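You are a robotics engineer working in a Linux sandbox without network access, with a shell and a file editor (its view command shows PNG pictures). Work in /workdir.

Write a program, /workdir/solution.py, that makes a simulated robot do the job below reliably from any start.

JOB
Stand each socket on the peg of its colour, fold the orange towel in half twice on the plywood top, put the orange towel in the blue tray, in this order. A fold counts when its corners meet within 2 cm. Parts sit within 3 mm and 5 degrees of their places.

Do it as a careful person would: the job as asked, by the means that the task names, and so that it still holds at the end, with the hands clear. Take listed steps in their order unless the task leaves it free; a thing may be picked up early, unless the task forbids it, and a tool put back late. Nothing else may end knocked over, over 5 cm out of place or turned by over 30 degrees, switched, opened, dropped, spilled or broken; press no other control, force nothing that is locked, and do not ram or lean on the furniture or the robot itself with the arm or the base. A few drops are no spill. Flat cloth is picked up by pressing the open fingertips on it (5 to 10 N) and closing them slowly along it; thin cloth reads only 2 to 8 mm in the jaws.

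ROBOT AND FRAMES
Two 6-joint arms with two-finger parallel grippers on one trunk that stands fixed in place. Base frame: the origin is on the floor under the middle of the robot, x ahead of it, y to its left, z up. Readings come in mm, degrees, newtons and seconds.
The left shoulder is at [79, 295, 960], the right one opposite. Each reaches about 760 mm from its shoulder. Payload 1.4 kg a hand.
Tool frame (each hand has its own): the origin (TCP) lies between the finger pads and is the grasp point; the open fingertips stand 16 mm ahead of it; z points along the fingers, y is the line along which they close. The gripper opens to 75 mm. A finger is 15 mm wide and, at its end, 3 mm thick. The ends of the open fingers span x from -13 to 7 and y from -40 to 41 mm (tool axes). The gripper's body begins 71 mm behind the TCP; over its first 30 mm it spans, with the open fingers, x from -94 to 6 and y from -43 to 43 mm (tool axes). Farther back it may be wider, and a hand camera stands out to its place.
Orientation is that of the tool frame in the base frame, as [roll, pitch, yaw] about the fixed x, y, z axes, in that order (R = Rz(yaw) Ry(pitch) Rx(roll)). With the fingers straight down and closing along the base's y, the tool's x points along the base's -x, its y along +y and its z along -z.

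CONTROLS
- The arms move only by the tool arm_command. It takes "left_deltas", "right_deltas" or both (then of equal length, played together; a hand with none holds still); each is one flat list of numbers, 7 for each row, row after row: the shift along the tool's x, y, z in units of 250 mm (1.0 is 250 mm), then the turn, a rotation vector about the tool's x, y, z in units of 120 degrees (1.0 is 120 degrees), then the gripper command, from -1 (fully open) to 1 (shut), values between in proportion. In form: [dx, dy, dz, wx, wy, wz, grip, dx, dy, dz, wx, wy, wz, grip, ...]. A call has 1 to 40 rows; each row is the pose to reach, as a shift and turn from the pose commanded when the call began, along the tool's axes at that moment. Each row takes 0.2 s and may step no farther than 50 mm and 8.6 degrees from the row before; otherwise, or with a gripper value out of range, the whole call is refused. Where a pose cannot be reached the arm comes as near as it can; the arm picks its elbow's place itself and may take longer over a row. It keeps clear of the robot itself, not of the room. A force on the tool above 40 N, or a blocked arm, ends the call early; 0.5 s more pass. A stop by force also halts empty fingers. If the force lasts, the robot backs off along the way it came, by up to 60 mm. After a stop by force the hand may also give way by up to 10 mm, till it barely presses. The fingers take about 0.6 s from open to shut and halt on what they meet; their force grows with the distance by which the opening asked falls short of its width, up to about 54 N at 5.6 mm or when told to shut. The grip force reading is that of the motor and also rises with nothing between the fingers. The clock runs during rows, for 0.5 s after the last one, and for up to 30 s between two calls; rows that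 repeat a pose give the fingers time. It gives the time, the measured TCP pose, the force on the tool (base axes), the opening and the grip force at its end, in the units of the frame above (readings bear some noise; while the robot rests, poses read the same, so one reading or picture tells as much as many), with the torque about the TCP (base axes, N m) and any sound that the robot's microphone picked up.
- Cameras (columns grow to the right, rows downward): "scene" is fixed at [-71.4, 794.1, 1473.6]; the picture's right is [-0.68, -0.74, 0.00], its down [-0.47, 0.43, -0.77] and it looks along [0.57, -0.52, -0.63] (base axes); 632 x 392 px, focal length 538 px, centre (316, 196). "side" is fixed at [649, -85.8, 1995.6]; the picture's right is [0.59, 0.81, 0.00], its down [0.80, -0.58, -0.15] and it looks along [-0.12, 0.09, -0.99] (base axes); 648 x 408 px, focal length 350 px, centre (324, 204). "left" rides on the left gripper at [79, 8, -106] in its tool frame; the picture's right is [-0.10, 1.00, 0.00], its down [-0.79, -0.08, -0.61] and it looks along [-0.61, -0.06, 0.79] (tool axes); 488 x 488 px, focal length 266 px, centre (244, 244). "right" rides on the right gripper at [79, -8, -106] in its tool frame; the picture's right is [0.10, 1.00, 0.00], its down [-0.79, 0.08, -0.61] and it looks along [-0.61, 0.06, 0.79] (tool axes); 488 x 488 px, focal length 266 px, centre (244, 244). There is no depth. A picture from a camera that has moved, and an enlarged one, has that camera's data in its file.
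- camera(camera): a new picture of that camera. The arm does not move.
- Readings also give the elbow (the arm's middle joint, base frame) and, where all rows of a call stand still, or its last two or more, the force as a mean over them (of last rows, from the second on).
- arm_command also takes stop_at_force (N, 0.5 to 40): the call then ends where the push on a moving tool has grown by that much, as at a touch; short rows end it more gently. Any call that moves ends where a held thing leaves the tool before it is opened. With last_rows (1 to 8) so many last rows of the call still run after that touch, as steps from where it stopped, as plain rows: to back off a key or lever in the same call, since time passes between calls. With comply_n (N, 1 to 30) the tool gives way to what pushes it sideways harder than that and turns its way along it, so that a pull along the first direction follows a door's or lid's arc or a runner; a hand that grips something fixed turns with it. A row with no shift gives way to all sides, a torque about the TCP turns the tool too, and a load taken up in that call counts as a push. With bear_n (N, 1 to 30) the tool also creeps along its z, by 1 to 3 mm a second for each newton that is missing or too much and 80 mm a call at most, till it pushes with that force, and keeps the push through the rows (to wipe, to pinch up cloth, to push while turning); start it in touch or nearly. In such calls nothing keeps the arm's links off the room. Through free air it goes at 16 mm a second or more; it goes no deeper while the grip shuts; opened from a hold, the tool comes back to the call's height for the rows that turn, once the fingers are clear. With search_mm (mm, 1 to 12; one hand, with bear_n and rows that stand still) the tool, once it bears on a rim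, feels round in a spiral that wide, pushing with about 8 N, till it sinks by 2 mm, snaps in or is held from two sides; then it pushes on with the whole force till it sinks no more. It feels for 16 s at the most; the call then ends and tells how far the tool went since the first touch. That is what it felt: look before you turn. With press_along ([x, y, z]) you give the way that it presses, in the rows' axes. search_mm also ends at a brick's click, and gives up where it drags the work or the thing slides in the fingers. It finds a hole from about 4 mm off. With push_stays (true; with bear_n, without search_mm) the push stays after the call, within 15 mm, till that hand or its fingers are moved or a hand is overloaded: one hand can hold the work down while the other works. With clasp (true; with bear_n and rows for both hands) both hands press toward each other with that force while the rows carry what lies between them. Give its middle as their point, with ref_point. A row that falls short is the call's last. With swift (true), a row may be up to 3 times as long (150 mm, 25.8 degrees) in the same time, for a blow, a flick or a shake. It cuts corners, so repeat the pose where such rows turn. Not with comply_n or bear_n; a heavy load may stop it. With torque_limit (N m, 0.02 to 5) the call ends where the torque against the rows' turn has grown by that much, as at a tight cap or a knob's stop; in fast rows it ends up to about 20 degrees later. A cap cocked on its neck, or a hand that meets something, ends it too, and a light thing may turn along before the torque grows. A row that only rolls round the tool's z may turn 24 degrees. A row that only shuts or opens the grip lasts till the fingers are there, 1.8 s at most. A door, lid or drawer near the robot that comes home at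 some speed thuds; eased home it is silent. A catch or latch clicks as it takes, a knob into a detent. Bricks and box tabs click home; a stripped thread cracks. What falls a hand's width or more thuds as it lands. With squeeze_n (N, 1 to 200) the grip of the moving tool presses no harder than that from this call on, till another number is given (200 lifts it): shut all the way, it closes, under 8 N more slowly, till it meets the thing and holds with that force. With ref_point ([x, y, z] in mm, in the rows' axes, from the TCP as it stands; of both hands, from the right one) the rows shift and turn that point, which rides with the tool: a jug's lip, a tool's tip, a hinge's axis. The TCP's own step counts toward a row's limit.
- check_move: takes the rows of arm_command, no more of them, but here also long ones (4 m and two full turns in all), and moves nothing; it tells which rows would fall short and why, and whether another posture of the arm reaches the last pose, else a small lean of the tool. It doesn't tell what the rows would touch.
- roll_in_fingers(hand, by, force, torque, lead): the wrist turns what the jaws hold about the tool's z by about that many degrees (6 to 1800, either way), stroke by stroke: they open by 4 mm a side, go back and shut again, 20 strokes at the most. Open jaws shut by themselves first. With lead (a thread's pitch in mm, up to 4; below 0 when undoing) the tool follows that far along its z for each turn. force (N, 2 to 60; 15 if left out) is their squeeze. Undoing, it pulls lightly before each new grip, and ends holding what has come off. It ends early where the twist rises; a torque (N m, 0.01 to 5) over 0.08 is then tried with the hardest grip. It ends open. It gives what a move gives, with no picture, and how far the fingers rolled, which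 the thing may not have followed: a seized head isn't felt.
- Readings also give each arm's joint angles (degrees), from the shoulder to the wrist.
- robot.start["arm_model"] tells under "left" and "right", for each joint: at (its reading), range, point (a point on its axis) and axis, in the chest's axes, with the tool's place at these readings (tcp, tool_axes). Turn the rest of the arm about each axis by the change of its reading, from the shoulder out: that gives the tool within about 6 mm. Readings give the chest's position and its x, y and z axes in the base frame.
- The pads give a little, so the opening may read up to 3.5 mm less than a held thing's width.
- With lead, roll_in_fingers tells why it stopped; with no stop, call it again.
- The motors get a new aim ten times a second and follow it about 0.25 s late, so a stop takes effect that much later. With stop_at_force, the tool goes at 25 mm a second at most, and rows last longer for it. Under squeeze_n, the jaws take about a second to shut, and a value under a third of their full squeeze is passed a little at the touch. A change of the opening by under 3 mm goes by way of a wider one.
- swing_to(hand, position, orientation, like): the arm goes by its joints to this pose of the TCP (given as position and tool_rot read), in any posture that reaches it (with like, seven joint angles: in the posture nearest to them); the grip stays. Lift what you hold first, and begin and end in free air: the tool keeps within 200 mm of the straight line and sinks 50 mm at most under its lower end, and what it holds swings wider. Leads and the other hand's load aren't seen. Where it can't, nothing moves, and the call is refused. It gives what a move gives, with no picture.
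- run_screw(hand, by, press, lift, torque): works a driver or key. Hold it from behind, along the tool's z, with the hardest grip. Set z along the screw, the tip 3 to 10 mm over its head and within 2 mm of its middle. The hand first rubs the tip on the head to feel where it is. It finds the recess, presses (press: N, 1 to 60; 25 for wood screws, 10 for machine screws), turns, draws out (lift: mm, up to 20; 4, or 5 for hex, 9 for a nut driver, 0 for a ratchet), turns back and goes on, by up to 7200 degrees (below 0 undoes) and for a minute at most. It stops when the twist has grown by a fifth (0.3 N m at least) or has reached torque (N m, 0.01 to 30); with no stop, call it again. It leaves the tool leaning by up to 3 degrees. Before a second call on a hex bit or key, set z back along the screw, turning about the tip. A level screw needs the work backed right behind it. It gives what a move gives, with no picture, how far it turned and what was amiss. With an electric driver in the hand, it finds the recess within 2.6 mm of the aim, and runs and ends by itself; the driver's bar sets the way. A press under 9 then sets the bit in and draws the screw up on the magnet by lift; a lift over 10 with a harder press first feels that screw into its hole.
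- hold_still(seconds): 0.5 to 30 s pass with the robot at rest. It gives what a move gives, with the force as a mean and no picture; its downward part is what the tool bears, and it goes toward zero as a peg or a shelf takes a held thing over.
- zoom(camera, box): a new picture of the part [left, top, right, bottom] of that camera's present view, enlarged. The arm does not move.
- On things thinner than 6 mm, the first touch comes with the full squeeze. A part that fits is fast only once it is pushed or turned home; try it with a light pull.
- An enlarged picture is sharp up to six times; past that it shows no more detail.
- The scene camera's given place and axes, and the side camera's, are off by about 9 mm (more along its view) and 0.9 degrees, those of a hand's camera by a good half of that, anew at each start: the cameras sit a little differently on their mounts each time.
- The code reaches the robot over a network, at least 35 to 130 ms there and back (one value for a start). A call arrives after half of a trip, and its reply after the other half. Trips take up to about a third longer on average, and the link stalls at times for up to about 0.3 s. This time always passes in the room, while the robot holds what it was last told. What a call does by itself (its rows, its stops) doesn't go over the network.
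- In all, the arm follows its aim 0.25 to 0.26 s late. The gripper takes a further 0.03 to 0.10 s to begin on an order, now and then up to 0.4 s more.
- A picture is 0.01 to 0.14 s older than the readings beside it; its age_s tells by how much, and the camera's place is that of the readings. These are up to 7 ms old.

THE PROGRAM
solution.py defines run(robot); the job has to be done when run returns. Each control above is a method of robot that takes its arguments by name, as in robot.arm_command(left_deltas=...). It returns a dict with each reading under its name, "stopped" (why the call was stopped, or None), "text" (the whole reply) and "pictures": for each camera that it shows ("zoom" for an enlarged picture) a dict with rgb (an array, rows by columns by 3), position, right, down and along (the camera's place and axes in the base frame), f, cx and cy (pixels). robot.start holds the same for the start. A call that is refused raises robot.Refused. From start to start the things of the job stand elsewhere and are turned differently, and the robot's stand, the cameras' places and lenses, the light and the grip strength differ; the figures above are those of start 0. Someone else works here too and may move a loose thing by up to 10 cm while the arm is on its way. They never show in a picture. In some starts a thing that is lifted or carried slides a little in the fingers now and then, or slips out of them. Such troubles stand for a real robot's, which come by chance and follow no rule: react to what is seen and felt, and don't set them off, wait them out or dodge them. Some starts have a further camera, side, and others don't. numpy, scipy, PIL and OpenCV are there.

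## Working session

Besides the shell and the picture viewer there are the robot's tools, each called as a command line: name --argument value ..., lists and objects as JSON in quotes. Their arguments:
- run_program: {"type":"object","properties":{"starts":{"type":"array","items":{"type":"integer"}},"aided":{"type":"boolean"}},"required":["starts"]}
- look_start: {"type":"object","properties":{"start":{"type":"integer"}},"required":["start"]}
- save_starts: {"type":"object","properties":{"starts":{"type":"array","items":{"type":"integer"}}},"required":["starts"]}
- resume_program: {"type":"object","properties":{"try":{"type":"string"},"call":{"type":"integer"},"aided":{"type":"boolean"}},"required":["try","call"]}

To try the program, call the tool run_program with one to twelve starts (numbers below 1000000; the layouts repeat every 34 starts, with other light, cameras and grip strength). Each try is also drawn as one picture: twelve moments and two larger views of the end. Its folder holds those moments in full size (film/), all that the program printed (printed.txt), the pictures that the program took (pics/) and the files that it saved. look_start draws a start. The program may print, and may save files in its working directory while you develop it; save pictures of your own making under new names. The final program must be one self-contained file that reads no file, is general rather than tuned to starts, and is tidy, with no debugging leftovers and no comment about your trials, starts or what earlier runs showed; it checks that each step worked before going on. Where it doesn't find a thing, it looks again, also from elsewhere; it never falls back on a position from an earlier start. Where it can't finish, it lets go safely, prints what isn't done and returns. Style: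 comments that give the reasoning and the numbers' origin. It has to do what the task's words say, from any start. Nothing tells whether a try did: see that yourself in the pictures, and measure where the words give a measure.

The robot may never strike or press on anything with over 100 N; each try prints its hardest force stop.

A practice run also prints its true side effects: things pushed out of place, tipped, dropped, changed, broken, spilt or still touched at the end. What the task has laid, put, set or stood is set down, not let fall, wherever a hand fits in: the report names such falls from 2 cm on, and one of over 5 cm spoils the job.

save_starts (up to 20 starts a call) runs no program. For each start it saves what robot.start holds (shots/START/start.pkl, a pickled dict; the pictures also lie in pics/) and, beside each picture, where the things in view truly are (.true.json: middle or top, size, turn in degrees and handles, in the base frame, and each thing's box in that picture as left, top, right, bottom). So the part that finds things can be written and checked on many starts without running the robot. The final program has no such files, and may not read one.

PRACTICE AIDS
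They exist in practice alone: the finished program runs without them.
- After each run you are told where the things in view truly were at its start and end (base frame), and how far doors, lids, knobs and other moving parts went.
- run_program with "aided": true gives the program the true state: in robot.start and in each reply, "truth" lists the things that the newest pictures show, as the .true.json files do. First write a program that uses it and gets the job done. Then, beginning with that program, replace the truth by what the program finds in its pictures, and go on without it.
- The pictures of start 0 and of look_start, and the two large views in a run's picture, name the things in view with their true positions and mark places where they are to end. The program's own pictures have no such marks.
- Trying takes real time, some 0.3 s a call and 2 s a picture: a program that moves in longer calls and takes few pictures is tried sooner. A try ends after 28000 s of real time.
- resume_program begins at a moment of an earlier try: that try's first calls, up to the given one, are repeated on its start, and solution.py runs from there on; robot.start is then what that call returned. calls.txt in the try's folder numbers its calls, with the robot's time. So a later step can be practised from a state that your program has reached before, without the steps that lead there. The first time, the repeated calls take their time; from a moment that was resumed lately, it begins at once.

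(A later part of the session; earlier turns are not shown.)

```bash
cd /workdir && cat src/h_sockets.py; cat dev/lib.py dev/t5.py dev/t6.py dev/sh.py dev/mk.sh dev/ed.py
```

```text
# ---------------------------------------------------------------- setting the sockets

GRIP_HEIGHT = 33        # of the TCP over a socket's foot: the pads then cover its upper half
# Where to look for loose sockets, from the rail's middle: in front of it, then round about.
SURVEY = ((-115, -80), (-115, 160), (-220, 40), (-130, 320), (-130, -240), (0, 130), (0, -110))
CARRY = 47              # a carried socket clears the loose ones, and falls no farther if it slips
# The hand's parts that dip when it leans (tool frame): the body's edges and the camera.
HAND = np.array([[-94, y, z] for y in (-60, -20, 20, 60) for z in (-71, -115)] + [[95, 0, -106]])
# Leans before and after standing a socket up, with its top away from the hand (1) or toward it.
SWINGS = ((1, (-27, 42)), (-1, (38, -31)))


def anchor(view, rail):
    """Correct a view's camera by the labels that it shows. Gives their number."""
    labels = {k: label_middle(view, rail.labels[k], rail.axes)
              for k in np.flatnonzero(view.shows(view.project(rail.labels)))}
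    labels = {k: pixel for k, pixel in labels.items() if pixel is not None}
    if labels:
        def pose(v):
            place, axes = view.arm.camera(view.joints + v[:6], view.way)
            return place + v[6:], axes

        def misfit(v):
            return (view.project(rail.labels[list(labels)], pose(v)) - list(labels.values())).ravel()
        fit = np.zeros(9)
        for scale in (5, .6):
            fit = robust_fit(misfit, fit, lambda v: v / np.repeat([.15, .7], [6, 3]), scale, 3)
        view.place, view.axes = pose(fit)
    return len(labels)


class Sockets:
    """Takes the sockets from the table to their pegs."""

    def __init__(self, rig, arm, rail):
        self.rig, self.arm, self.rail = rig, arm, rail
        self.loose = {}                 # colour index: the point of the table under the socket
        self.fallen, self.seated = {}, set()
        self.doubted = [], []           # standing and fallen finds that a close look did not bear out

    def missing(self):
        return [index for index in range(len(COLOURS)) if index not in self.seated]

    def survey(self, wanted):
        """Find the loose sockets anew, looking farther afield until the wanted one shows."""
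        self.loose, self.fallen, scores = {}, {}, {}
        for number, offset in enumerate(SURVEY):
            middle = self.rail.spot(*offset)
            view = self.rig.look_at(self.arm, middle, 330, 10, above=18)
            standing = standing_sockets(view, middle, (160, 190), self.rail.pegs[list(self.seated)])
            for index in self.missing():
                finds = [(*standing[index], False)] if index in standing else []
                foot, axis, score = lying_socket(view, index, middle, 180)
                if score > .5:
                    finds.append((at_height(foot + HEIGHT / 2 * axis, TABLE), score, True))
                for spot, score, fallen in finds:
                    score *= .25 ** sum(k == index and length(spot - other) < 15 for k, other in self.doubted[fallen])
                    if score > scores.get(index, 0):
                        self.loose[index], scores[index], self.fallen[index] = spot, score, fallen
            if number and scores.get(wanted, 0) >= .3:
                break
        note('survey', number, [k for k in self.fallen if self.fallen[k]], {k: (int(length((p - tsock(k))[:2])), round(float(scores[k]), 1)) for k, p in self.loose.items()})  #D

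    def grasp_axes(self, index):
        """A hand direction that suits the socket and its peg and keeps off the neighbours.

        A lean of 25 degrees lets the camera see under the held socket and reaches far pegs.
        """
        arm, foot, peg = self.arm, self.loose[index], self.rail.pegs[index]

        def crowding(axes):
            fingers = foot + np.outer([1, -1], axes[:, 1]) * (RADIUS[index] + 10)
            return -min([12] + [length((fingers - other)[:, :2]).min() - RADIUS[k]
                                for k, other in self.loose.items() if k != index])
        for lean in (25, 30, 18, 35, 10, 2, 40, -6):
            if arm.reaches(peg + GRIP_HEIGHT * Z, hand_axes(bearing(peg - arm.base), lean)):
                options = [hand_axes(bearing(foot - arm.base) + swing, lean) for swing in (0, 20, -20, 40, -40)]
                for axes in sorted(options, key=crowding)[:2]:
                    if self.rig.can_reach(arm, foot + (GRIP_HEIGHT - 5) * Z - 8 * X, axes):
                        return axes
        raise Trouble(f"the {COLOURS[index]} socket is out of reach")

    def pick(self, index):
        """Grasp a standing socket. Gives its foot and axis in the tool's frame, or None."""
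        rig, arm, guess = self.rig, self.arm, self.loose[index]
        axes = self.grasp_axes(index)
        arm.grip = grip_for(2 * RADIUS[index] + 14)
        rig.move(arm, guess + 76 * Z, axes)
        view = rig.look(arm, guess + 22 * Z, 2)
        found = standing_sockets(view, guess, (18, 18))
        if index not in found:
            return None
        foot, _, agree = fit_socket(view, index, found[index][0], Z, [3, 3, .5, .5, .5, .01])
        if agree < .4:
            return None
        self.loose[index] = foot
        place = foot + GRIP_HEIGHT * Z + 1.5 * axes[:, 0]
        rig.settle(arm, place + 28 * Z, axes, 2.2)
        rig.move(arm, place, axes, 9)
        rig.open_to({arm: 0}, 2)
        place, axes = arm.pose()
        note(COLOURS[index], 'held', arm.width, axes.T @ (foot + GRIP_HEIGHT * Z - place), round(agree, 2))  #D
        return (axes.T @ (foot - place) * [1, 0, 1], axes.T @ Z) if self.holds(index) else None

    def holds(self, index):
        return abs(self.arm.width - 2 * RADIUS[index] + 1) < 4

    def see_held(self, index, hold):
        """Measure the held socket against the rail, both in one picture.

        Gives the socket in the tool's frame, and how far it is from sitting on its peg.
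        """
        (place, axes), peg = self.arm.pose(), self.rail.pegs[index]
        view = self.rig.look(self.arm, peg + 14 * Z, 2)
        foot, axis = place + axes @ hold[0], axes @ hold[1]
        best = fit_socket(view, index, foot, axis, [3, 2, 3, 3, 3, .01])
        if best[2] < .65:               # it has slid or swung between the pads
            for swing in (0, -10, 10, -20, 20, -30, 30):
                swung = turn(swing * axes[:, 1])
                for slide in (0, 3, 6, 9, 12, -3):
                    fit = fit_socket(view, index, place + swung @ (foot - place) - slide * Z,
                                     swung @ axis, [3, 2, 3, 6, 6, .01])
                    best = max(best, fit, key=lambda f: f[2])
        if best[2] > .45:
            foot, axis, _ = best
        in_view = view.axes.T @ (foot - view.place)
        labels = anchor(view, self.rail)
        over = view.place + view.axes @ in_view - peg
        note('  hover', axes.T @ (foot - place) - hold[0], axis[:2] * 57, round(best[2], 2), labels, over)  #D
        return (axes.T @ (foot - place), axes.T @ axis), over

    def set_down(self, index, hold):
        """Carry the held socket to its peg and lower it. Tells whether it went all the way."""
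        rig, arm, peg = self.rig, self.arm, self.rail.pegs[index]
        start, axes = arm.pose()
        x, y, _ = (start - self.rail.pegs[3]) @ self.rail.axes
        path = [(start + 12 * Z, axes), (start + CARRY * Z, axes)]
        axes = turn((bearing(peg - arm.base) - bearing(axes[:, 1]) + 90) * Z) @ axes
        place = at_height(peg, PEG_TOP + 7) - axes @ hold[0]
        # Seated sockets stand higher, so pass in front of them and come in squarely.
        way = [self.rail.spot(-60, y)] * int(x > -60) + [self.rail.spot(-60, PEG_Y[index]), place]
        rig.follow({arm: path + [(at_height(spot, start[2] + CARRY), axes) for spot in way] + [(place, axes)]}, 20)
        for _ in range(6):
            if not self.holds(index):
                break
            rig.settle(arm, place, axes, 2)
            hold, over = self.see_held(index, hold)
            place, axes = arm.pose()
            seat = place + axes @ hold[0] - over
            tilt = np.degrees(np.cross(axes @ hold[1], Z))
            axes = turn(tilt * (length(tilt) > 2)) @ axes
            place = seat + (PEG_TOP + 7 - RAIL_TOP) * Z - axes @ hold[0]
            if length(tilt) > 5 or length(over[:2]) > 6:
                continue
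            if length(tilt) > 2 or length(over[:2]) > .9:
                rig.settle(arm, place, axes, 1.2)
            # A socket that meets the peg's top skids forward, so err a little on the near side.
            rig.move(arm, seat - axes @ hold[0] - [.3, 0, 2], axes, 4, False)
            short = (arm.pose()[0] + axes @ hold[0] - seat)[2]
            note('  down', arm.pose()[0] + axes @ hold[0] - seat, arm.force)  #D
            if short < 4:
                return True
            rig.move(arm, place + 3 * Z, axes, 8)
        return False

    def let_go(self, index):
        """Open just enough to clear the socket, as its neighbours are close, and rise."""
        place, axes = self.arm.pose()
        self.rig.open_to({self.arm: 2 * RADIUS[index] + 6}, 2)
        self.rig.move(self.arm, at_height(place, max(place[2], TABLE + 92)), axes, 15)

    def put_back(self, index, hold):
        place, axes = self.arm.pose()
        goal = self.loose[index] - axes @ hold[0]
        way = place, self.rail.spot(-60, PEG_Y[index]), goal
        self.rig.follow({self.arm: [(at_height(spot, goal[2] + CARRY), axes) for spot in way]}, 20)
        self.rig.move(self.arm, goal - Z, axes, 8, False)

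    def is_seated(self, index, view):
        anchor(view, self.rail)
        peg = self.rail.pegs[index]
        foot, axis, agree = fit_socket(view, index, peg, Z, [3, 3, .5, 2, 2, .01])
        note('  seat', foot - peg, round(agree, 2), tsock(index) - [*TRAIL[:2], 0] - PEG_Y[index] * Y)  #D
        return agree > .5 and length(foot - peg) < 3.5 and axis[2] > np.cos(np.radians(5))

    def has_room(self, index, place, axes):
        """Whether the hand can take this low pose without touching the rail or a socket."""
        hand = place + HAND @ axes.T
        hand = hand[hand[:, 2] < RAIL_TOP + HEIGHT + 15]
        others = [*self.rail.pegs, *(spot for k, spot in self.loose.items() if k != index)]
        return (all((length((hand - other)[:, :2]) > 45).all() for other in others)
                and ((hand - self.rail.pegs[3]) @ self.rail.axes[:, 0] < 0).all()     # the leaflet is behind
                and self.rig.can_reach(self.arm, place, axes))

    def free_place(self, index, heading, leans):
        """A bare spot in front of the rail, and a heading at which the hand can lean so there."""
        spots = [self.rail.spot(x, y) for x in (-110, -140, -170) for y in range(-100, 161, 40)]
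        spots = [spot for spot in spots if all(length(spot - other) > 60 or k == index
                                               for k, other in self.loose.items())]
        options = [(spot, way) for spot in spots for way in range(-90, 91, 15)]
        for spot, way in sorted(options, key=lambda o: length(o[0] - self.loose[index]) + abs(o[1] - heading)):
            if all(self.has_room(index, spot + 20 * Z, hand_axes(way, lean)) for lean in leans):
                return spot, way
        raise Trouble(f"there is no room to stand the {COLOURS[index]} socket up")

    def shift_fallen(self, index, first, second):
        """Grasp a fallen socket in one pose of the hand and let go of it in another."""
        rig, arm = self.rig, self.arm
        arm.grip = grip_for(2 * RADIUS[index] + 16)
        rig.move(arm, first[0] + 80 * Z, first[1])
        rig.settle(arm, first[0] + 40 * Z, first[1], 2.5)
        rig.move(arm, *first, 9, False)
        rig.open_to({arm: 0}, 2)
        note('  fallen held', arm.width, arm.pose()[0] - first[0], arm.force)  #D
        if self.holds(index):
            rig.follow({arm: [(place + CARRY * Z, axes) for place, axes in (first, second)]}, 25)
        if self.holds(index):
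            rig.move(arm, *second, 6, False)
            note('  fallen put', arm.width, arm.pose()[0] - second[0], arm.force)  #D
            self.loose[index] = at_height(second[0], TABLE)
        rig.open_to({arm: 2 * RADIUS[index] + 12}, 4)
        place, axes = arm.pose()
        rig.follow({arm: [(place + 20 * Z - 15 * axes[:, 2], axes), (place + 100 * Z, axes)]}, 15)

    def stand_up(self, index):
        """Put a fallen socket back on its foot.

        The gripper's body and the camera leave the hand a swing of only 69 degrees over the
        table. That does: from 21 degrees a socket rocks onto its foot, as it topples at 30.
        Where there is no room for the swing, the socket is first laid somewhere else.
        """
        for _ in range(3):
            spot = self.loose[index]
            view = self.rig.look_at(self.arm, spot + 12 * Z, 230, -5, above=24, zoom=2)
            foot, axis, score = lying_socket(view, index, spot, 45)
            note('fallen', index, score, foot, axis)  #D
            if score < .35:
                self.doubted[True].append((index, spot))
                return

            def grasp(heading, lean):   # the fingers reach 7 mm past the widest part
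                axes = hand_axes(heading, lean)
                return foot + 24 * axis + 9 * axes[:, 2] / axes[2, 2], axes
            for sense, leans in SWINGS:
                place, axes = grasp(bearing(sense * axis), leans[0])
                if self.has_room(index, place, axes):
                    spot, heading = self.free_place(index, bearing(sense * axis), leans[1:])
                    swing = hand_axes(heading, leans[1]) @ axes.T
                    rim = RADIUS[index] * length((swing @ axis)[:2])
                    note('  swing', leans, spot, heading)  #D
                    return self.shift_fallen(index, (place, axes),
                                             (spot + (rim - 1) * Z + swing @ (place - foot), swing @ axes))
            for (sense, leans), lean in [(swing, lean) for lean in (5, 25, -10) for swing in SWINGS]:
                place, axes = grasp(bearing(sense * axis), lean)
                if self.has_room(index, place, axes):
                    spot, heading = self.free_place(index, bearing(sense * axis), leans)
                    note('  shift', leans, spot, heading)  #D
                    self.shift_fallen(index, (place, axes), (at_height(spot, place[2]), hand_axes(heading, lean)))
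                    break

    def seat(self, index):
        """Try a few times to bring a standing socket to its peg."""
        for attempt in range(3):
            if attempt or index not in self.loose:
                self.survey(index)
            if index not in self.loose or self.fallen[index]:
                return
            hold = self.pick(index)
            if not hold:
                self.doubted[False].append((index, self.loose[index]))
            if hold and not self.set_down(index, hold) and self.holds(index):
                self.put_back(index, hold)
            self.let_go(index)
            peg = self.rail.pegs[index]
            if length(self.arm.pose()[0] - peg) < 100 and self.is_seated(index, self.rig.look(self.arm, peg + 14 * Z, 2)):
                self.seated.add(index)
                del self.loose[index]
                return

    def check(self):
        """Look along the rail and note anew which sockets are on their pegs."""
        self.seated = set()
        for index in (1, 4, 6, 0, 2, 3, 5):
            if index not in self.seated:
                view = self.rig.look_at(self.arm, self.rail.pegs[index] + 14 * Z, 220, 15, zoom=1.5)
                self.seated |= {k for k in self.missing() if abs(k - index) < 2 and self.is_seated(k, view)}
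        note('check', self.seated)  #D

    def run(self):
        for sweep in range(5):
            for index in self.missing():        # smallest first, as on the leaflet
                try:
                    if sweep:                   # fallen ones wait until the table is clear
                        self.survey(index)
                        if self.fallen.get(index):
                            self.stand_up(index)
                            del self.loose[index]
                    self.seat(index)
                except Trouble as trouble:
                    print(trouble)
            self.check()
            if not self.missing():
                return


import glob,pickle,json,os
exec(''.join(open(f).read() for f in sorted(glob.glob('/workdir/src/[a-y]_*.py'))))
np.set_printoptions(precision=2,suppress=True,linewidth=200)
def truth(n):
    th={}
    for f in glob.glob(f'/workdir/shots/{n%34}/pics/*.true.json'):
        for t in json.load(open(f))['things']: th[t['name']]=t
    return th
def tile(ims,cols,fn='/workdir/view/a.png',sc=1):
    ims=[cv2.resize(i,None,fx=sc,fy=sc,interpolation=cv2.INTER_AREA if sc<1 else cv2.INTER_CUBIC) for i in ims]
    H=max(i.shape[0] for i in ims); W=max(i.shape[1] for i in ims)
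    ims=[np.pad(i,((0,H-i.shape[0]),(0,W-i.shape[1]),(0,0))) for i in ims]
    while len(ims)%cols: ims.append(ims[0]*0)
    cv2.imwrite(fn,np.vstack([np.hstack(ims[i:i+cols]) for i in range(0,len(ims),cols)]))
def bgr(v): return np.ascontiguousarray(v.rgb[:,:,::-1].astype(np.uint8))
def dot(im,u,c=(0,255,0),r=1):
    for p in np.reshape(u,(-1,2)):
        if np.abs(p).max()<5000: cv2.circle(im,(int(round(p[0])),int(round(p[1]))),r,c,-1)
def oldviews(d):
    out=[]
    for t,r,c in pickle.load(open(d+'/log.pkl','rb')):
        if t.startswith('move'): last=r; cmd=c
        elif t in('cam','zoom'):
            for k,p in r['pictures'].items():
                if k!='zoom': h=k
                v=View(p); v.reading=last; v.cmd=cmd; v.hand=h; v.zoom=k=='zoom'; out.append(v)
    return out
def load(d):
    start,L=pickle.load(open(glob.glob(f'/workdir/runs/{d}/log.pkl')[0],'rb'))
    arms={n:Arm(start,n) for n in('left','right')}; out=[]
    for l in L:
        a=arms.get(l['arm'])
        if a: a.joints,a.way=l['joints'],l['way']; a.set_errors(np.r_[l['errors'],0][:13])
        v=View(l['picture'],a); v.l=l; v.n=l['n']; out.append(v)
    return start,arms,out
import glob,sys,re
rows=[]
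for d in sorted(glob.glob(f'runs/{sys.argv[1]}*')):
    L=open(d+'/out.txt').read().split('\n')
    k=int(L[0].split()[0]); V=eval(L[0].split(' ',1)[1])
    sq=lambda s:re.sub(r'\[ ','[',re.sub(r'\s+',' ',s))
    out=[f"{d.split('start')[1]} {[V[x] for x in sys.argv[2].split(',') if x]}"]
    sel=[l for l in L if re.search(sys.argv[3],l)]
    if len(sys.argv)>4: sel=eval('sel['+sys.argv[4]+']')
    out+=[sq(l.split(' ',1)[1]).replace('GAP ','') for l in sel]
    rows.append((k,' |'.join(out)))
for k,r in sorted(rows): print(r)
exec(open('/workdir/dev/lib.py').read())
import sys
# usage: batch cols scale tag:occurrence:offset ... ; crops to the upper part
ims=[]
for d in sorted(glob.glob(f'runs/{sys.argv[1]}*')):
    L=open(d+'/out.txt').read().split('\n'); P=pickle.load(open(d+'/log.pkl','rb'))[1]
    for a in sys.argv[4:]:
        tag,occ,off=a.split(':')
        try: n=[int(l.split()[0]) for l in L if tag in l][int(occ)]; l=P[len([p for p in P if p['n']<=n])+int(off)]
        except IndexError: ims.append(np.zeros((330,488,3),np.uint8)); continue
        im=np.ascontiguousarray(l['picture']['rgb'][:330,:488,::-1]); cv2.putText(im,f"{d.split('start')[1]} {l['n']}",(3,25),0,.9,(0,255,255),2); ims.append(im)
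tile(ims,int(sys.argv[2]),sc=float(sys.argv[3]))
# usage: sh.py cols scale run:sel ...   (sel: python slice/list on the logged views)
exec(open('/workdir/dev/lib.py').read())
import sys
ims=[]
for a in sys.argv[3:]:
    d,sel=a.split('=')
    L=pickle.load(open(glob.glob(f'/workdir/runs/{d}/log.pkl')[0],'rb'))[1]
    if sel[0]=='n':
        lo,hi=map(int,sel[1:].split('-')); L=[l for l in L if lo<=l['n']<=hi]
    else: L=[L[i] for i in eval(f'np.r_[{sel}]')]
    for l in L:
        im=np.ascontiguousarray(l['picture']['rgb'][:,:,::-1]); 
        if im.shape[1]>488: im=cv2.resize(im,None,fx=488/im.shape[1],fy=488/im.shape[1],interpolation=cv2.INTER_AREA)
        cv2.putText(im,f"{d[4:]} {l['n']}",(3,20),0,.7,(0,255,255),2); ims.append(im)
tile(ims,int(sys.argv[1]),sc=float(sys.argv[2]))
#!/bin/bash
# usage: mk.sh experiment.py
cd /workdir; cat src/[a-y]_*.py dev/dbg.py dev/$1 > solution.py; python3 -m py_compile solution.py; date
def sub(f,*pairs):
    f=f if '/' in f else '/workdir/src/'+f
    s=open(f).read()
    for a,b in zip(pairs[::2],pairs[1::2]):
        assert s.count(a)==1,(s.count(a),a)
        s=s.replace(a,b)
    open(f,'w').write(s)
```

```bash
cd /workdir && python3 dev/t5.py 014 open1,pin1,low,open2,open3,more3 'GAP' ; echo; python3 dev/t5.py 014 open1,pin1,low,open2,open3,more3 'pinch |towel |tray'
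```

```text
43 [24, 0, 12, 38, 32, 0] |fold1 [-312 -41 0] [-310 -35 0] [609 270 736] 1.0 744.0 |fold2 [-313 -46 0] [-76 -230 0] [-150 -27 2] [591 188 736] 0.52 781.0 |pinched [-312 -46 0] [-76 -236 0] [-149 -27 2] [591 188 736] 0.52 779.0 |rim [-312 -46 0] [-76 -236 0] [-149 -27 2] [591 188 736] 0.52 779.0 |end [-312 -46 0] [-76 -236 0] [-149 -27 2] [591 188 736] 0.52 779.0
69 [30, 0, 5, 38, 32, 5] |fold1 [-314 -16 0] [-318 -23 0] [728 212 736] 1.0 740.0 |fold2 [-295 83 0] [-230 -232 0] [-205 -8 22] [727 57 736] 0.49 777.0 |pinched [-297 80 0] [-232 -235 0] [-206 -8 16] [729 60 736] 0.49 776.0 |rim [-297 81 0] [-232 -234 0] [-206 -7 17] [729 59 736] 0.49 776.0 |end [-297 81 0] [-232 -234 0] [-206 -7 17] [729 59 736] 0.49 776.0
71 [40, 0, 12, 38, 44, 0] |fold1 [-2 -1 13] [-5 -1 14] [452 156 736] 0.51 751.0 |fold2 [1 0 1] [-11 18 1] [-7 5 20] [452 85 736] 0.26 762.0 |pinched [2 -1 1] [-7 18 0] [-6 5 18] [454 77 736] 0.23 764.0 |rim [0 -6 1] [2 10 0] [5 -7 12] [619 -260 736] 0.23 821.0 |end [0 -8 2] [-1 9 3] [3 -13 12] [586 -352 740] 0.26 763.0
72 [24, 0, 5, 38, 44, 5] |fold1 [-8 -20 12] [-266 35 24] [593 229 736] 0.52 765.0 |fold2 [-43 -6 21] [-16 -251 25] [-146 -72 27] [569 211 736] 0.32 777.0 |pinched [-45 -3 24] [-23 -251 25] [-145 -65 25] [575 202 736] 0.31 773.0 |rim [-32 38 16] [-123 -132 3] [-149 39 52] [711 -247 737] 0.27 827.0 |end [-27 23 9] [-116 -112 0] [-151 37 25] [689 -344 740] 0.29 787.0
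75 [30, 0, 12, 46, 56, 0] |fold1 [-39 -32 46] [-232 26 2] [495 121 736] 0.54 782.0 |fold2 [7 2 2] [25 -200 24] [48 -7 0] [509 78 736] 0.29 778.0 |pinched [7 3 2] [14 -156 12] [48 -9 0] [510 76 736] 0.25 787.0 |rim [3 3 0] [-96 -109 76] [27 -25 21] [667 -381 736] 0.23 829.0 |end [4 2 2] [-123 -140 7] [23 -38 1] [649 -485 740] 0.29 780.0
76 [40, 0, 5, 46, 56, 5] |fold1 [-4 1 9] [-3 0 14] [503 163 736] 0.5 750.0 |fold2 [-4 1 8] [-5 6 12] [-5 -1 23] [504 120 736] 0.25 759.0 |pinched [-4 1 8] [-3 5 12] [-3 -4 20] [505 111 736] 0.21 766.0 |rim [1 6 10] [-3 1 18] [-5 -8 40] [765 -274 737] 0.21 843.0 |end [-2 1 8] [-7 -7 6] [-10 -20 13] [753 -379 740] 0.26 759.0
78 [24, 1, 12, 46, 32, 0] |fold1 [-314 -40 0] [-316 -37 0] [660 170 736] 1.0 745.0 |fold2 [-315 -43 0] [-126 -281 0] [-210 -42 8] [668 122 736] 0.55 771.0 |pinched [-312 -43 0] [-126 -281 0] [-206 -42 8] [669 120 736] 0.55 771.0 |rim [-312 -43 0] [-126 -282 0] [-206 -42 8] [669 120 736] 0.55 771.0 |end [-312 -43 0] [-126 -282 0] [-206 -42 8] [669 120 736] 0.55 771.0
82 [30, 1, 5, 46, 32, 5] |fold1 [-312 -32 0] [-312 -28 0] [662 112 736] 1.0 741.0 |fold2 [-318 -26 0] [-160 -250 0] [-11 -5 3] [697 67 736] 0.54 759.0 |pinched [-313 -23 0] [-160 -251 0] [-10 -5 3] [695 64 736] 0.54 759.0 |rim [-316 -20 0] [-162 -247 0] [-10 -4 3] [697 61 736] 0.54 759.0 |end [-316 -20 0] [-162 -247 0] [-10 -4 3] [697 61 736] 0.54 759.0
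83 [40, 1, 12, 54, 44, 0] |fold1 [-14 -3 18] [-8 -1 14] [515 99 736] 0.52 754.0 |fold2 [3 -3 1] [-5 13 5] [5 -9 14] [512 31 736] 0.26 764.0 |pinched [3 -3 1] [-4 14 4] [5 -9 14] [512 24 736] 0.24 769.0 |rim [3 -2 1] [-1 5 0] [8 -12 11] [558 -284 736] 0.22 821.0 |end [2 0 2] [-2 4 6] [7 -17 12] [563 -371 740] 0.26 763.0
84 [24, 1, 5, 54, 44, 5] |fold1 [6 -16 21] [-217 14 0] [441 199 736] 0.54 771.0 |fold2 [-11 -1 7] [-3 -164 41] [-8 -3 8] [449 204 736] 0.24 782.0 |pinched [-15 1 2] [-15 -160 17] [-5 -1 7] [454 199 736] 0.23 780.0 |rim [-11 2 5] [-30 -159 74] [5 -9 10] [556 -200 736] 0.23 831.0 |end [-1 9 10] [-32 -179 20] [17 -25 5] [572 -284 740] 0.28 781.0
85 [30, 1, 12, 54, 56, 0] |fold1 [14 -19 0] [-33 27 30] [551 205 736] 0.51 766.0 |fold2 [15 -14 0] [6 3 3] [11 -18 16] [546 137 736] 0.26 770.0 |pinched [15 -14 1] [6 3 4] [19 -35 10] [546 128 736] 0.23 766.0 |rim [13 -23 0] [11 -19 3] [25 -46 36] [684 -206 736] 0.23 833.0 |end [14 -19 3] [12 -18 5] [25 -59 3] [670 -302 740] 0.28 760.0
86 [40, 1, 5, 54, 56, 5] |fold1 [-2 -1 10] [-7 -2 14] [455 209 736] 0.52 750.0 |fold2 [0 -4 8] [-11 20 0] [-9 6 13] [462 142 736] 0.27 761.0 |pinched [0 -4 8] [-12 20 0] [-9 6 12] [462 134 736] 0.23 769.0 |rim [16 -18 28] [-1 -4 5] [1 -8 29] [595 -168 736] 0.21 833.0 |end [19 -31 5] [-3 0 2] [3 -15 6] [643 -260 740] 0.25 775.0

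43 [24, 0, 12, 38, 32, 0] |towel [366. 316. 368. 318.] 116714 | pinch left 0.0 [-3.3 0.1 1.5] | pinch left 1.6 [0.3 1.1 1.6] | pinch right 0.6 [-1. -0.1 -0.5] | pinch right 0.0 [-1.5 1.5 -0.5] | pinch right 0.0 [-0.8 1.2 -0.5] |towel [368. 276. 372. 268.] 100896 | pinch right 8.7 [-4.1 -12.7 -3.5] |tray [-5.1 1.3 -15. ] [257.9 268.4] 0.18 |towel [229. 247. 145. 204.] 41656 | pinch right 1.6 [0.3 -6.5 -2.6] |towel [228. 250. 146. 240.] 49256
69 [30, 0, 5, 38, 32, 5] |towel [370. 316. 370. 322.] 118444 | pinch left 0.0 [-0.9 0.1 2.3] | pinch left 0.0 [-4. -0.5 2.3] | pinch left 0.0 [-1.1 0.4 2. ] | pinch right 1.7 [-4.7 -1.5 0.6] |towel [364. 270. 374. 295.] 106776 | pinch right 2.4 [-0.2 -11.4 -2.6] |tray [-13.5 -4.3 -15. ] [267. 258.5] -1.37 |towel [310. 311. 100. 177.] 40700 | pinch right 0.0 [7.9 -5.4 -0.5] |towel [312. 308. 98. 179.] 41046
71 [40, 0, 12, 38, 44, 0] |towel [367. 310. 366. 314.] 115100 | pinch left 2.3 [-0.1 1.4 3.1] | pinch right 2.3 [4.4 1.1 0.1] |towel [378. 160. 388. 160.] 60350 | pinch right 2.7 [-2.5 -7.2 1.1] |tray [-2.3 -4.1 -15. ] [266.4 258.5] -0.1 |towel [172. 170. 184. 158.] 31016 | pinch right 3.4 [-3.2 -10.7 2.7] |towel [179. 159. 175. 164.] 30674
72 [24, 0, 5, 38, 44, 5] |towel [369. 315. 371. 317.] 117350 | pinch left 0.0 [-1.4 0.2 1.2] | pinch left 1.9 [1.3 -0.1 1. ] | pinch right 0.0 [1.2 3.1 -0.8] | pinch right 1.9 [-1.6 1.6 -0.5] |towel [303. 217. 293. 154.] 57276 | pinch right 1.5 [1.6 -16.3 -2.4] |tray [-1.3 15.7 -15. ] [266.9 264.9] 1.2 |towel [235. 172. 163. 161.] 38894 | pinch right 2.2 [1.9 -8.1 0.5] |towel [185. 167. 161. 172.] 33720
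75 [30, 0, 12, 46, 56, 0] |towel [368. 312. 364. 314.] 115782 | pinch left 0.0 [-3.2 2.1 2.6] | pinch left 1.6 [-2. -0.1 2.9] | pinch right 0.0 [-1.6 -1.2 0.7] | pinch right 0.0 [-0.4 0.9 0.5] | pinch right 1.6 [-2.9 2.1 0.6] |towel [285. 261. 366. 145.] 60940 | pinch right 2.2 [-1. -9.2 -0.1] |tray [-7.7 -6.7 -15. ] [267.4 260.8] -0.59 |towel [176. 168. 173. 188.] 33910 | pinch right 4.8 [3. -10.2 3.1] |towel [159. 176. 163. 189.] 32616
76 [40, 0, 5, 46, 56, 5] |towel [368. 314. 368. 314.] 116650 | pinch left 2.2 [2.6 -1. 2.5] | pinch right 2.5 [-0.4 1.1 -0.4] |towel [376. 162. 378. 158.] 60506 | pinch right 4.8 [-3.4 -11.5 -0.3] |tray [-10. 5. -15.] [268.6 263.1] -0.53 |towel [188. 166. 188. 168.] 31478 | pinch right 3.0 [-4. -16.2 1.9] |towel [183. 166. 185. 157.] 30182
78 [24, 1, 12, 46, 32, 0] |towel [367. 313. 365. 312.] 114752 | pinch left 1.7 [-10.8 2. -0.6] | pinch right 0.0 [-10.2 -1.8 -0.4] | pinch right 1.7 [-9.9 -0.4 -0.1] |towel [368. 281. 367. 270.] 100360 | pinch right 5.1 [-0.6 -10.8 -2. ] |tray [-0.5 -5.2 -15. ] [267.2 260.8] -0.12 |towel [252. 251. 128. 190.] 37850 | pinch right 0.0 [4.6 -2.4 -0.6] |towel [241. 308. 128. 262.] 54942
82 [30, 1, 5, 46, 32, 5] |towel [366. 312. 364. 310.] 114274 | pinch left 1.4 [-14.1 0.1 1.2] | pinch right 0.0 [-14.2 -3.4 -0.1] | pinch right 0.0 [-14.9 -1.5 -0.2] | pinch right 0.0 [-10.3 -0.5 -0.1] |towel [376. 269. 369. 273.] 100952 | pinch right 4.6 [-0.8 -9.1 -2.2] |tray [-6.5 -4.2 -15. ] [259.5 266.4] -0.81 |towel [221. 219. 180. 212.] 40866 | pinch right 0.0 [0.1 -7.3 -1.3] |towel [219. 233. 180. 228.] 44708
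83 [40, 1, 12, 54, 44, 0] |towel [367. 313. 365. 312.] 114898 | pinch left 2.3 [-15.5 2.5 -0.8] | pinch right 2.3 [-10.9 0.1 -0.7] |towel [380. 160. 374. 151.] 59086 | pinch right 4.4 [-5.6 -9.1 0. ] |tray [-3. 0. -15.] [266. 258.] 1.0 |towel [181. 168. 192. 148.] 31564 | pinch right 9.4 [-7.2 -12.9 1.5] |towel [186. 160. 192. 154.] 30638
84 [24, 1, 5, 54, 44, 5] |towel [368. 316. 367. 314.] 116746 | pinch left 1.6 [-10.7 0.4 2.5] | pinch right 0.0 [-9. 0.4 1.2] | pinch right 1.6 [-8.8 -1.2 1. ] |towel [294. 225. 351. 162.] 60086 | pinch right 2.2 [-1.2 -9.9 0.8] |tray [-5.2 -5.6 -15. ] [262.7 269.2] -0.59 |towel [182. 154. 187. 139.] 29318 | pinch right 3.1 [1.8 -12.8 4.3] |towel [174. 167. 211. 162.] 32930
85 [30, 1, 12, 54, 56, 0] |towel [369. 310. 366. 314.] 115766 | pinch left 0.0 [-14.7 2. 2.3] | pinch left 0.0 [-16.1 2.1 2.3] | pinch left 2.0 [-12.8 0.3 2.1] | pinch right 0.0 [-12. -3.3 0.7] | pinch right 1.8 [-12.1 -1.4 0.7] |towel [382. 157. 359. 154.] 59428 | pinch right 3.0 [-7.2 -15.4 0.5] |tray [-5.1 5.5 -15. ] [267.4 259.2] -0.09 |towel [187. 164. 177. 166.] 31134 | pinch right 3.5 [-4.5 -15.4 2.2] |towel [192. 160. 187. 157.] 31914
86 [40, 1, 5, 54, 56, 5] |towel [370. 314. 366. 315.] 116428 | pinch left 2.7 [-12.9 0.9 2.4] | pinch right 2.3 [-13.2 -2. 0.6] |towel [380. 162. 378. 158.] 60694 | pinch right 5.3 [-7.9 -14.5 0.9] |tray [-10.4 -10.1 -15. ] [257.8 267.9] -0.48 |towel [188. 170. 181. 156.] 32412 | pinch right 4.2 [-4.3 -14.2 2.5] |towel [177. 160. 183. 137.] 28504
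```

```bash
cd /workdir && grep -n -i -E 'white|survey|fallen|check|Trace|rror|room' runs/014_start72/out.txt | cut -c1-200 | head -40; grep -A8 'white held' runs/014_start72/out.txt | cut -c1-200
```

```text
3:30 survey 2 [] {0: (12, 1.0), 1: (12, 1.0), 2: (12, 1.0), 3: (11, 1.0), 4: (12, 1.0), 5: (13, 1.0), 6: (12, 0.7)}
4:36   fallen held 31.4 [ 0.3  0.4 -1. ] [0.1 1.3 2.2]
5:38   fallen put 31.4 [1.6 0.5 8.9] [-0.3 -0.6  2.2]
6:46   fallen held 20.7 [ 0.4 -0.4  0.3] [ 0.9 -0.6  1.9]
7:48   fallen put 20.7 [-0.5 -0.6 -2.2] [1.9 0.  1.7]
8:54 survey 1 [1, 6] {0: (12, 1.0), 1: (12, 0.9), 2: (11, 1.0), 3: (11, 1.0), 4: (11, 1.0), 6: (11, 0.9), 5: (12, 1.0)}
21:117 survey 6 [1, 6] {1: (11, 0.9), 4: (13, 0.2), 6: (11, 1.0), 5: (14, 1.0)}
44:169 check {0, 2, 3, 4}
45:173 survey 1 [1, 6] {1: (18, 0.9), 5: (40, 0.7), 6: (22, 1.0)}
46:175 fallen 1 0.76 [434.8 298.3 745.9] [-1.  0.  0.]
48:181   fallen held 21.1 [-1.8 -0.4 -1.9] [-1.4 -0.5  1.9]
49:183   fallen put 20.7 [-0.9 -0.3  5.2] [-4.4  0.7  3.6]
50:189 survey 1 [6] {1: (14, 0.9), 5: (23, 1.0), 6: (12, 1.0)}
55:211 survey 1 [6] {5: (24, 1.0), 6: (11, 1.0)}
57:221 survey 1 [6] {6: (30, 1.0)}
58:223 fallen 6 1.0 [452.4 252.8 751.7] [ 0.2 -1.   0. ]
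60:229   fallen held 32.9 [-1.   0.2  0.9] [-2.4  1.3  1.9]
61:231   fallen put 32.9 [-1.2 -0.8  0.6] [2.  0.6 1.3]
62:237 survey 1 [] {6: (11, 0.7)}
63:243 white held 32.6 [-1.3  1.7  1.1] 1.0
79:261 check {0, 1, 2, 3, 4}
80:275 survey 6 [] {5: (18, 0.2), 6: (21, 0.7)}
83:291 survey 4 [] {6: (20, 0.7)}
84:299 white held 32.9 [ 3.7 -0.6  3.3] 0.67
92:341 survey 6 [] {}
101:349 check {0, 1, 2, 3, 4, 5}
102:363 survey 6 [] {}
103:377 survey 6 [] {}
116:387 check {0, 1, 2, 4}
117:391 survey 1 [] {3: (26, 0.7)}
119:411 survey 6 [] {5: (20, 0.1)}
121:431 survey 6 [] {}
122:445 survey 6 [] {}
135:455 check {0, 1, 2, 3, 4}
243 white held 32.6 [-1.3  1.7  1.1] 1.0
247   hover [0.5 0.2 0.5] [0.6 0.1] 0.94 2 [-0.3  0.5 18.5]
248   down [-0.4 -0.5  1.1] [ 0.  -0.5 -0.4]
251   seat [-0.5 -0.8  0.2] 1.0 [  0.   -0.6 747. ]
253   seat [-0.   0.1  0.4] 0.94 [  1.    1.2 747. ]
253   seat [-0.  -1.2  0.5] 0.77 [  1.   -0.6 747. ]
253   seat [-0.1 -0.8  0.3] 0.97 [  1.  -1. 747.]
255   seat [-0.8  0.8  0. ] 0.2 [  0.   0. 747.]
255   seat [ 0.4 -0.4  0. ] 0.24 [  1.    0.4 747. ]
--
299 white held 32.9 [ 3.7 -0.6  3.3] 0.67
303   hover [ 0. -0. -0.] [ 0.4 -0.2] 0.27 2 [-1.   0.  20.7]
307   down [ 0.5 -0.3  4.4] [-0.1  0.2 -0.1]
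312   hover [ 0. -0.  0.] [ 0.2 -0.1] 0.27 2 [ 0.8  2.  22.9]
316   down [ 2.4 -1.3  4.6] [-0.3  1.   1.3]
321   hover [ 0. -0. -0.] [0.1 0. ] 0.29 2 [ 0.6 -1.7 21.6]
324   down [ 2.8 -2.4  4. ] [-0.3  0.6  1.2]
327   seat [-0.3  0.7 -0.1] 0.09 [ 52.   -7.6 732. ]
341 survey 6 [] {}
```

```bash
cd /workdir && sed -n 55,140p runs/014_start72/out.txt | cut -c1-120; python3 dev/sh.py 4 0.7 014_start72=n251-261 014_start72=n303-303 014_start72=n327-327
```

```text
211 survey 1 [6] {5: (24, 1.0), 6: (11, 1.0)}
217   seat [ 1.7 -1.7 -0.3] 1.0 [  0.   -0.8 747. ]
221 survey 1 [6] {6: (30, 1.0)}
223 fallen 6 1.0 [452.4 252.8 751.7] [ 0.2 -1.   0. ]
225   swing (-27, 42) [471.5 261.2 735. ] -75
229   fallen held 32.9 [-1.   0.2  0.9] [-2.4  1.3  1.9]
231   fallen put 32.9 [-1.2 -0.8  0.6] [2.  0.6 1.3]
237 survey 1 [] {6: (11, 0.7)}
243 white held 32.6 [-1.3  1.7  1.1] 1.0
247   hover [0.5 0.2 0.5] [0.6 0.1] 0.94 2 [-0.3  0.5 18.5]
248   down [-0.4 -0.5  1.1] [ 0.  -0.5 -0.4]
251   seat [-0.5 -0.8  0.2] 1.0 [  0.   -0.6 747. ]
253   seat [-0.   0.1  0.4] 0.94 [  1.    1.2 747. ]
253   seat [-0.  -1.2  0.5] 0.77 [  1.   -0.6 747. ]
253   seat [-0.1 -0.8  0.3] 0.97 [  1.  -1. 747.]
255   seat [-0.8  0.8  0. ] 0.2 [  0.   0. 747.]
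255   seat [ 0.4 -0.4  0. ] 0.24 [  1.    0.4 747. ]
255   seat [-0.5 -1.8  0.1] 0.24 [  1.    1.2 747. ]
257   seat [-0.2  0.8 -0. ] 0.09 [  1.    1.2 747. ]
257   seat [1.5 0.4 0. ] 0.15 [  0.   -0.6 747. ]
259   seat [-0.5 -0.2  0.7] 0.95 [  0.   0. 747.]
259   seat [-0.   0.6  0.7] 0.97 [  1.    0.4 747. ]
261   seat [-0.2 -0.3 -0.1] 0.11 [  1.    1.2 747. ]
261   seat [-0.4  0.3 -0.1] 0.15 [  0.   -0.6 747. ]
261 check {0, 1, 2, 3, 4}
275 survey 6 [] {5: (18, 0.2), 6: (21, 0.7)}
281   seat [-1.   1.7 -0.2] 0.56 [  1.    1.2 747. ]
  [282 row 7 (left hand): the arm was blocked]
291 survey 4 [] {6: (20, 0.7)}
299 white held 32.9 [ 3.7 -0.6  3.3] 0.67
303   hover [ 0. -0. -0.] [ 0.4 -0.2] 0.27 2 [-1.   0.  20.7]
307   down [ 0.5 -0.3  4.4] [-0.1  0.2 -0.1]
312   hover [ 0. -0.  0.] [ 0.2 -0.1] 0.27 2 [ 0.8  2.  22.9]
316   down [ 2.4 -1.3  4.6] [-0.3  1.   1.3]
321   hover [ 0. -0. -0.] [0.1 0. ] 0.29 2 [ 0.6 -1.7 21.6]
324   down [ 2.8 -2.4  4. ] [-0.3  0.6  1.2]
327   seat [-0.3  0.7 -0.1] 0.09 [ 52.   -7.6 732. ]
341 survey 6 [] {}
343   seat [-0.  -0.1  0.4] 0.95 [  1.    1.2 747. ]
343   seat [-0.2 -1.   0.7] 0.86 [  1.   -0.6 747. ]
343   seat [-0.1 -0.8  0.3] 0.98 [  1.  -1. 747.]
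345   seat [-3.4 -1.3 -0.1] 0.61 [  0.   0. 747.]
345   seat [-2.1  0.3 -0.7] 0.88 [  1.    0.4 747. ]
345   seat [-2.1  0.2 -0.7] 0.74 [  0.    1.2 747. ]
347   seat [ 1.4 -0.3  0. ] 0.03 [ 52.   -7.6 732. ]
349   seat [-0.5 -0.3  0.7] 0.97 [  0.   0. 747.]
349 check {0, 1, 2, 3, 4, 5}
363 survey 6 [] {}
377 survey 6 [] {}
379   seat [0.  0.  0.4] 0.95 [  1.    1.2 747. ]
379   seat [-0.1 -1.1  0.7] 0.85 [  1.   -0.6 747. ]
379   seat [-0.1 -0.9  0.3] 0.98 [  1.  -1. 747.]
381   seat [0.2 0.7 0. ] 0.08 [  0.   0. 747.]
381   seat [-0.3  0.3 -0. ] 0.09 [  1.    0.4 747. ]
381   seat [1.2 0.5 0.1] 0.26 [  0.    1.2 747. ]
383   seat [-0.1  0.4 -0. ] 0.03 [  0.    1.2 747. ]
383   seat [-0.1 -0.6 -0.1] 0.06 [ 52.   -7.6 732. ]
385   seat [-1.1 -3.5 -0. ] 0.95 [  0.   0. 747.]
385   seat [-1.1 -2.6  0.1] 0.95 [  1.    0.4 747. ]
387   seat [ 2.2 -0.2  0. ] 0.14 [  0.    1.2 747. ]
387   seat [-0.5 -0.3 -0. ] 0.14 [ 52.   -7.6 732. ]
387 check {0, 1, 2, 4}
391 survey 1 [] {3: (26, 0.7)}
397   seat [ 0.  -0.6 -0.9] 0.95 [  0.   0. 747.]
411 survey 6 [] {5: (20, 0.1)}
417   seat [-0.1  1.1 -0.5] 0.98 [  0.    1.2 747. ]
431 survey 6 [] {}
445 survey 6 [] {}
447   seat [0.1 0.2 0.4] 0.94 [  1.    1.2 747. ]
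447   seat [-0.3 -0.7  0.6] 0.86 [  1.   -0.6 747. ]
447   seat [-0.  -0.7  0.3] 0.98 [  1.  -1. 747.]
449   seat [2.1 0.5 0.1] 0.27 [  0.   0. 747.]
449   seat [ 0.8 -0.2 -0. ] 0.06 [  1.    0.4 747. ]
449   seat [ 1.3 -0.2  0. ] 0.09 [  0.    1.2 747. ]
451   seat [-1.1 -1.1  0. ] 0.17 [  0.    1.2 747. ]
451   seat [0.6 1.7 0. ] 0.06 [ 52.   -7.6 732. ]
453   seat [-0.5 -0.3  0.7] 0.97 [  0.   0. 747.]
453   seat [-0.   0.7  0.7] 0.92 [  1.    0.4 747. ]
455   seat [ 1.4 -0.6  0. ] 0.11 [  0.    1.2 747. ]
455   seat [-0.9 -1.  -0.1] 0.18 [ 52.   -7.6 732. ]
455 check {0, 1, 2, 3, 4}
478 cal [1, 3, 3, 3, 2, 1, 2] [-0.  -0.1  0.1  3.7 -2.6 -0.5 -3.2  2.6 15.4 -0.  -0.2  0.  -0.2] 0.72
486 towel [369. 315. 371. 317.] 117350
492   touch [ 0.1 -2.5  0.5] 0.3 [0.6 0.9 7.3]
  [493 row 6 (left hand): the held thing left the tool]
494   touch [-1.4 -0.1  1.3] 0.4 [2.4 0.1 6.8]
```

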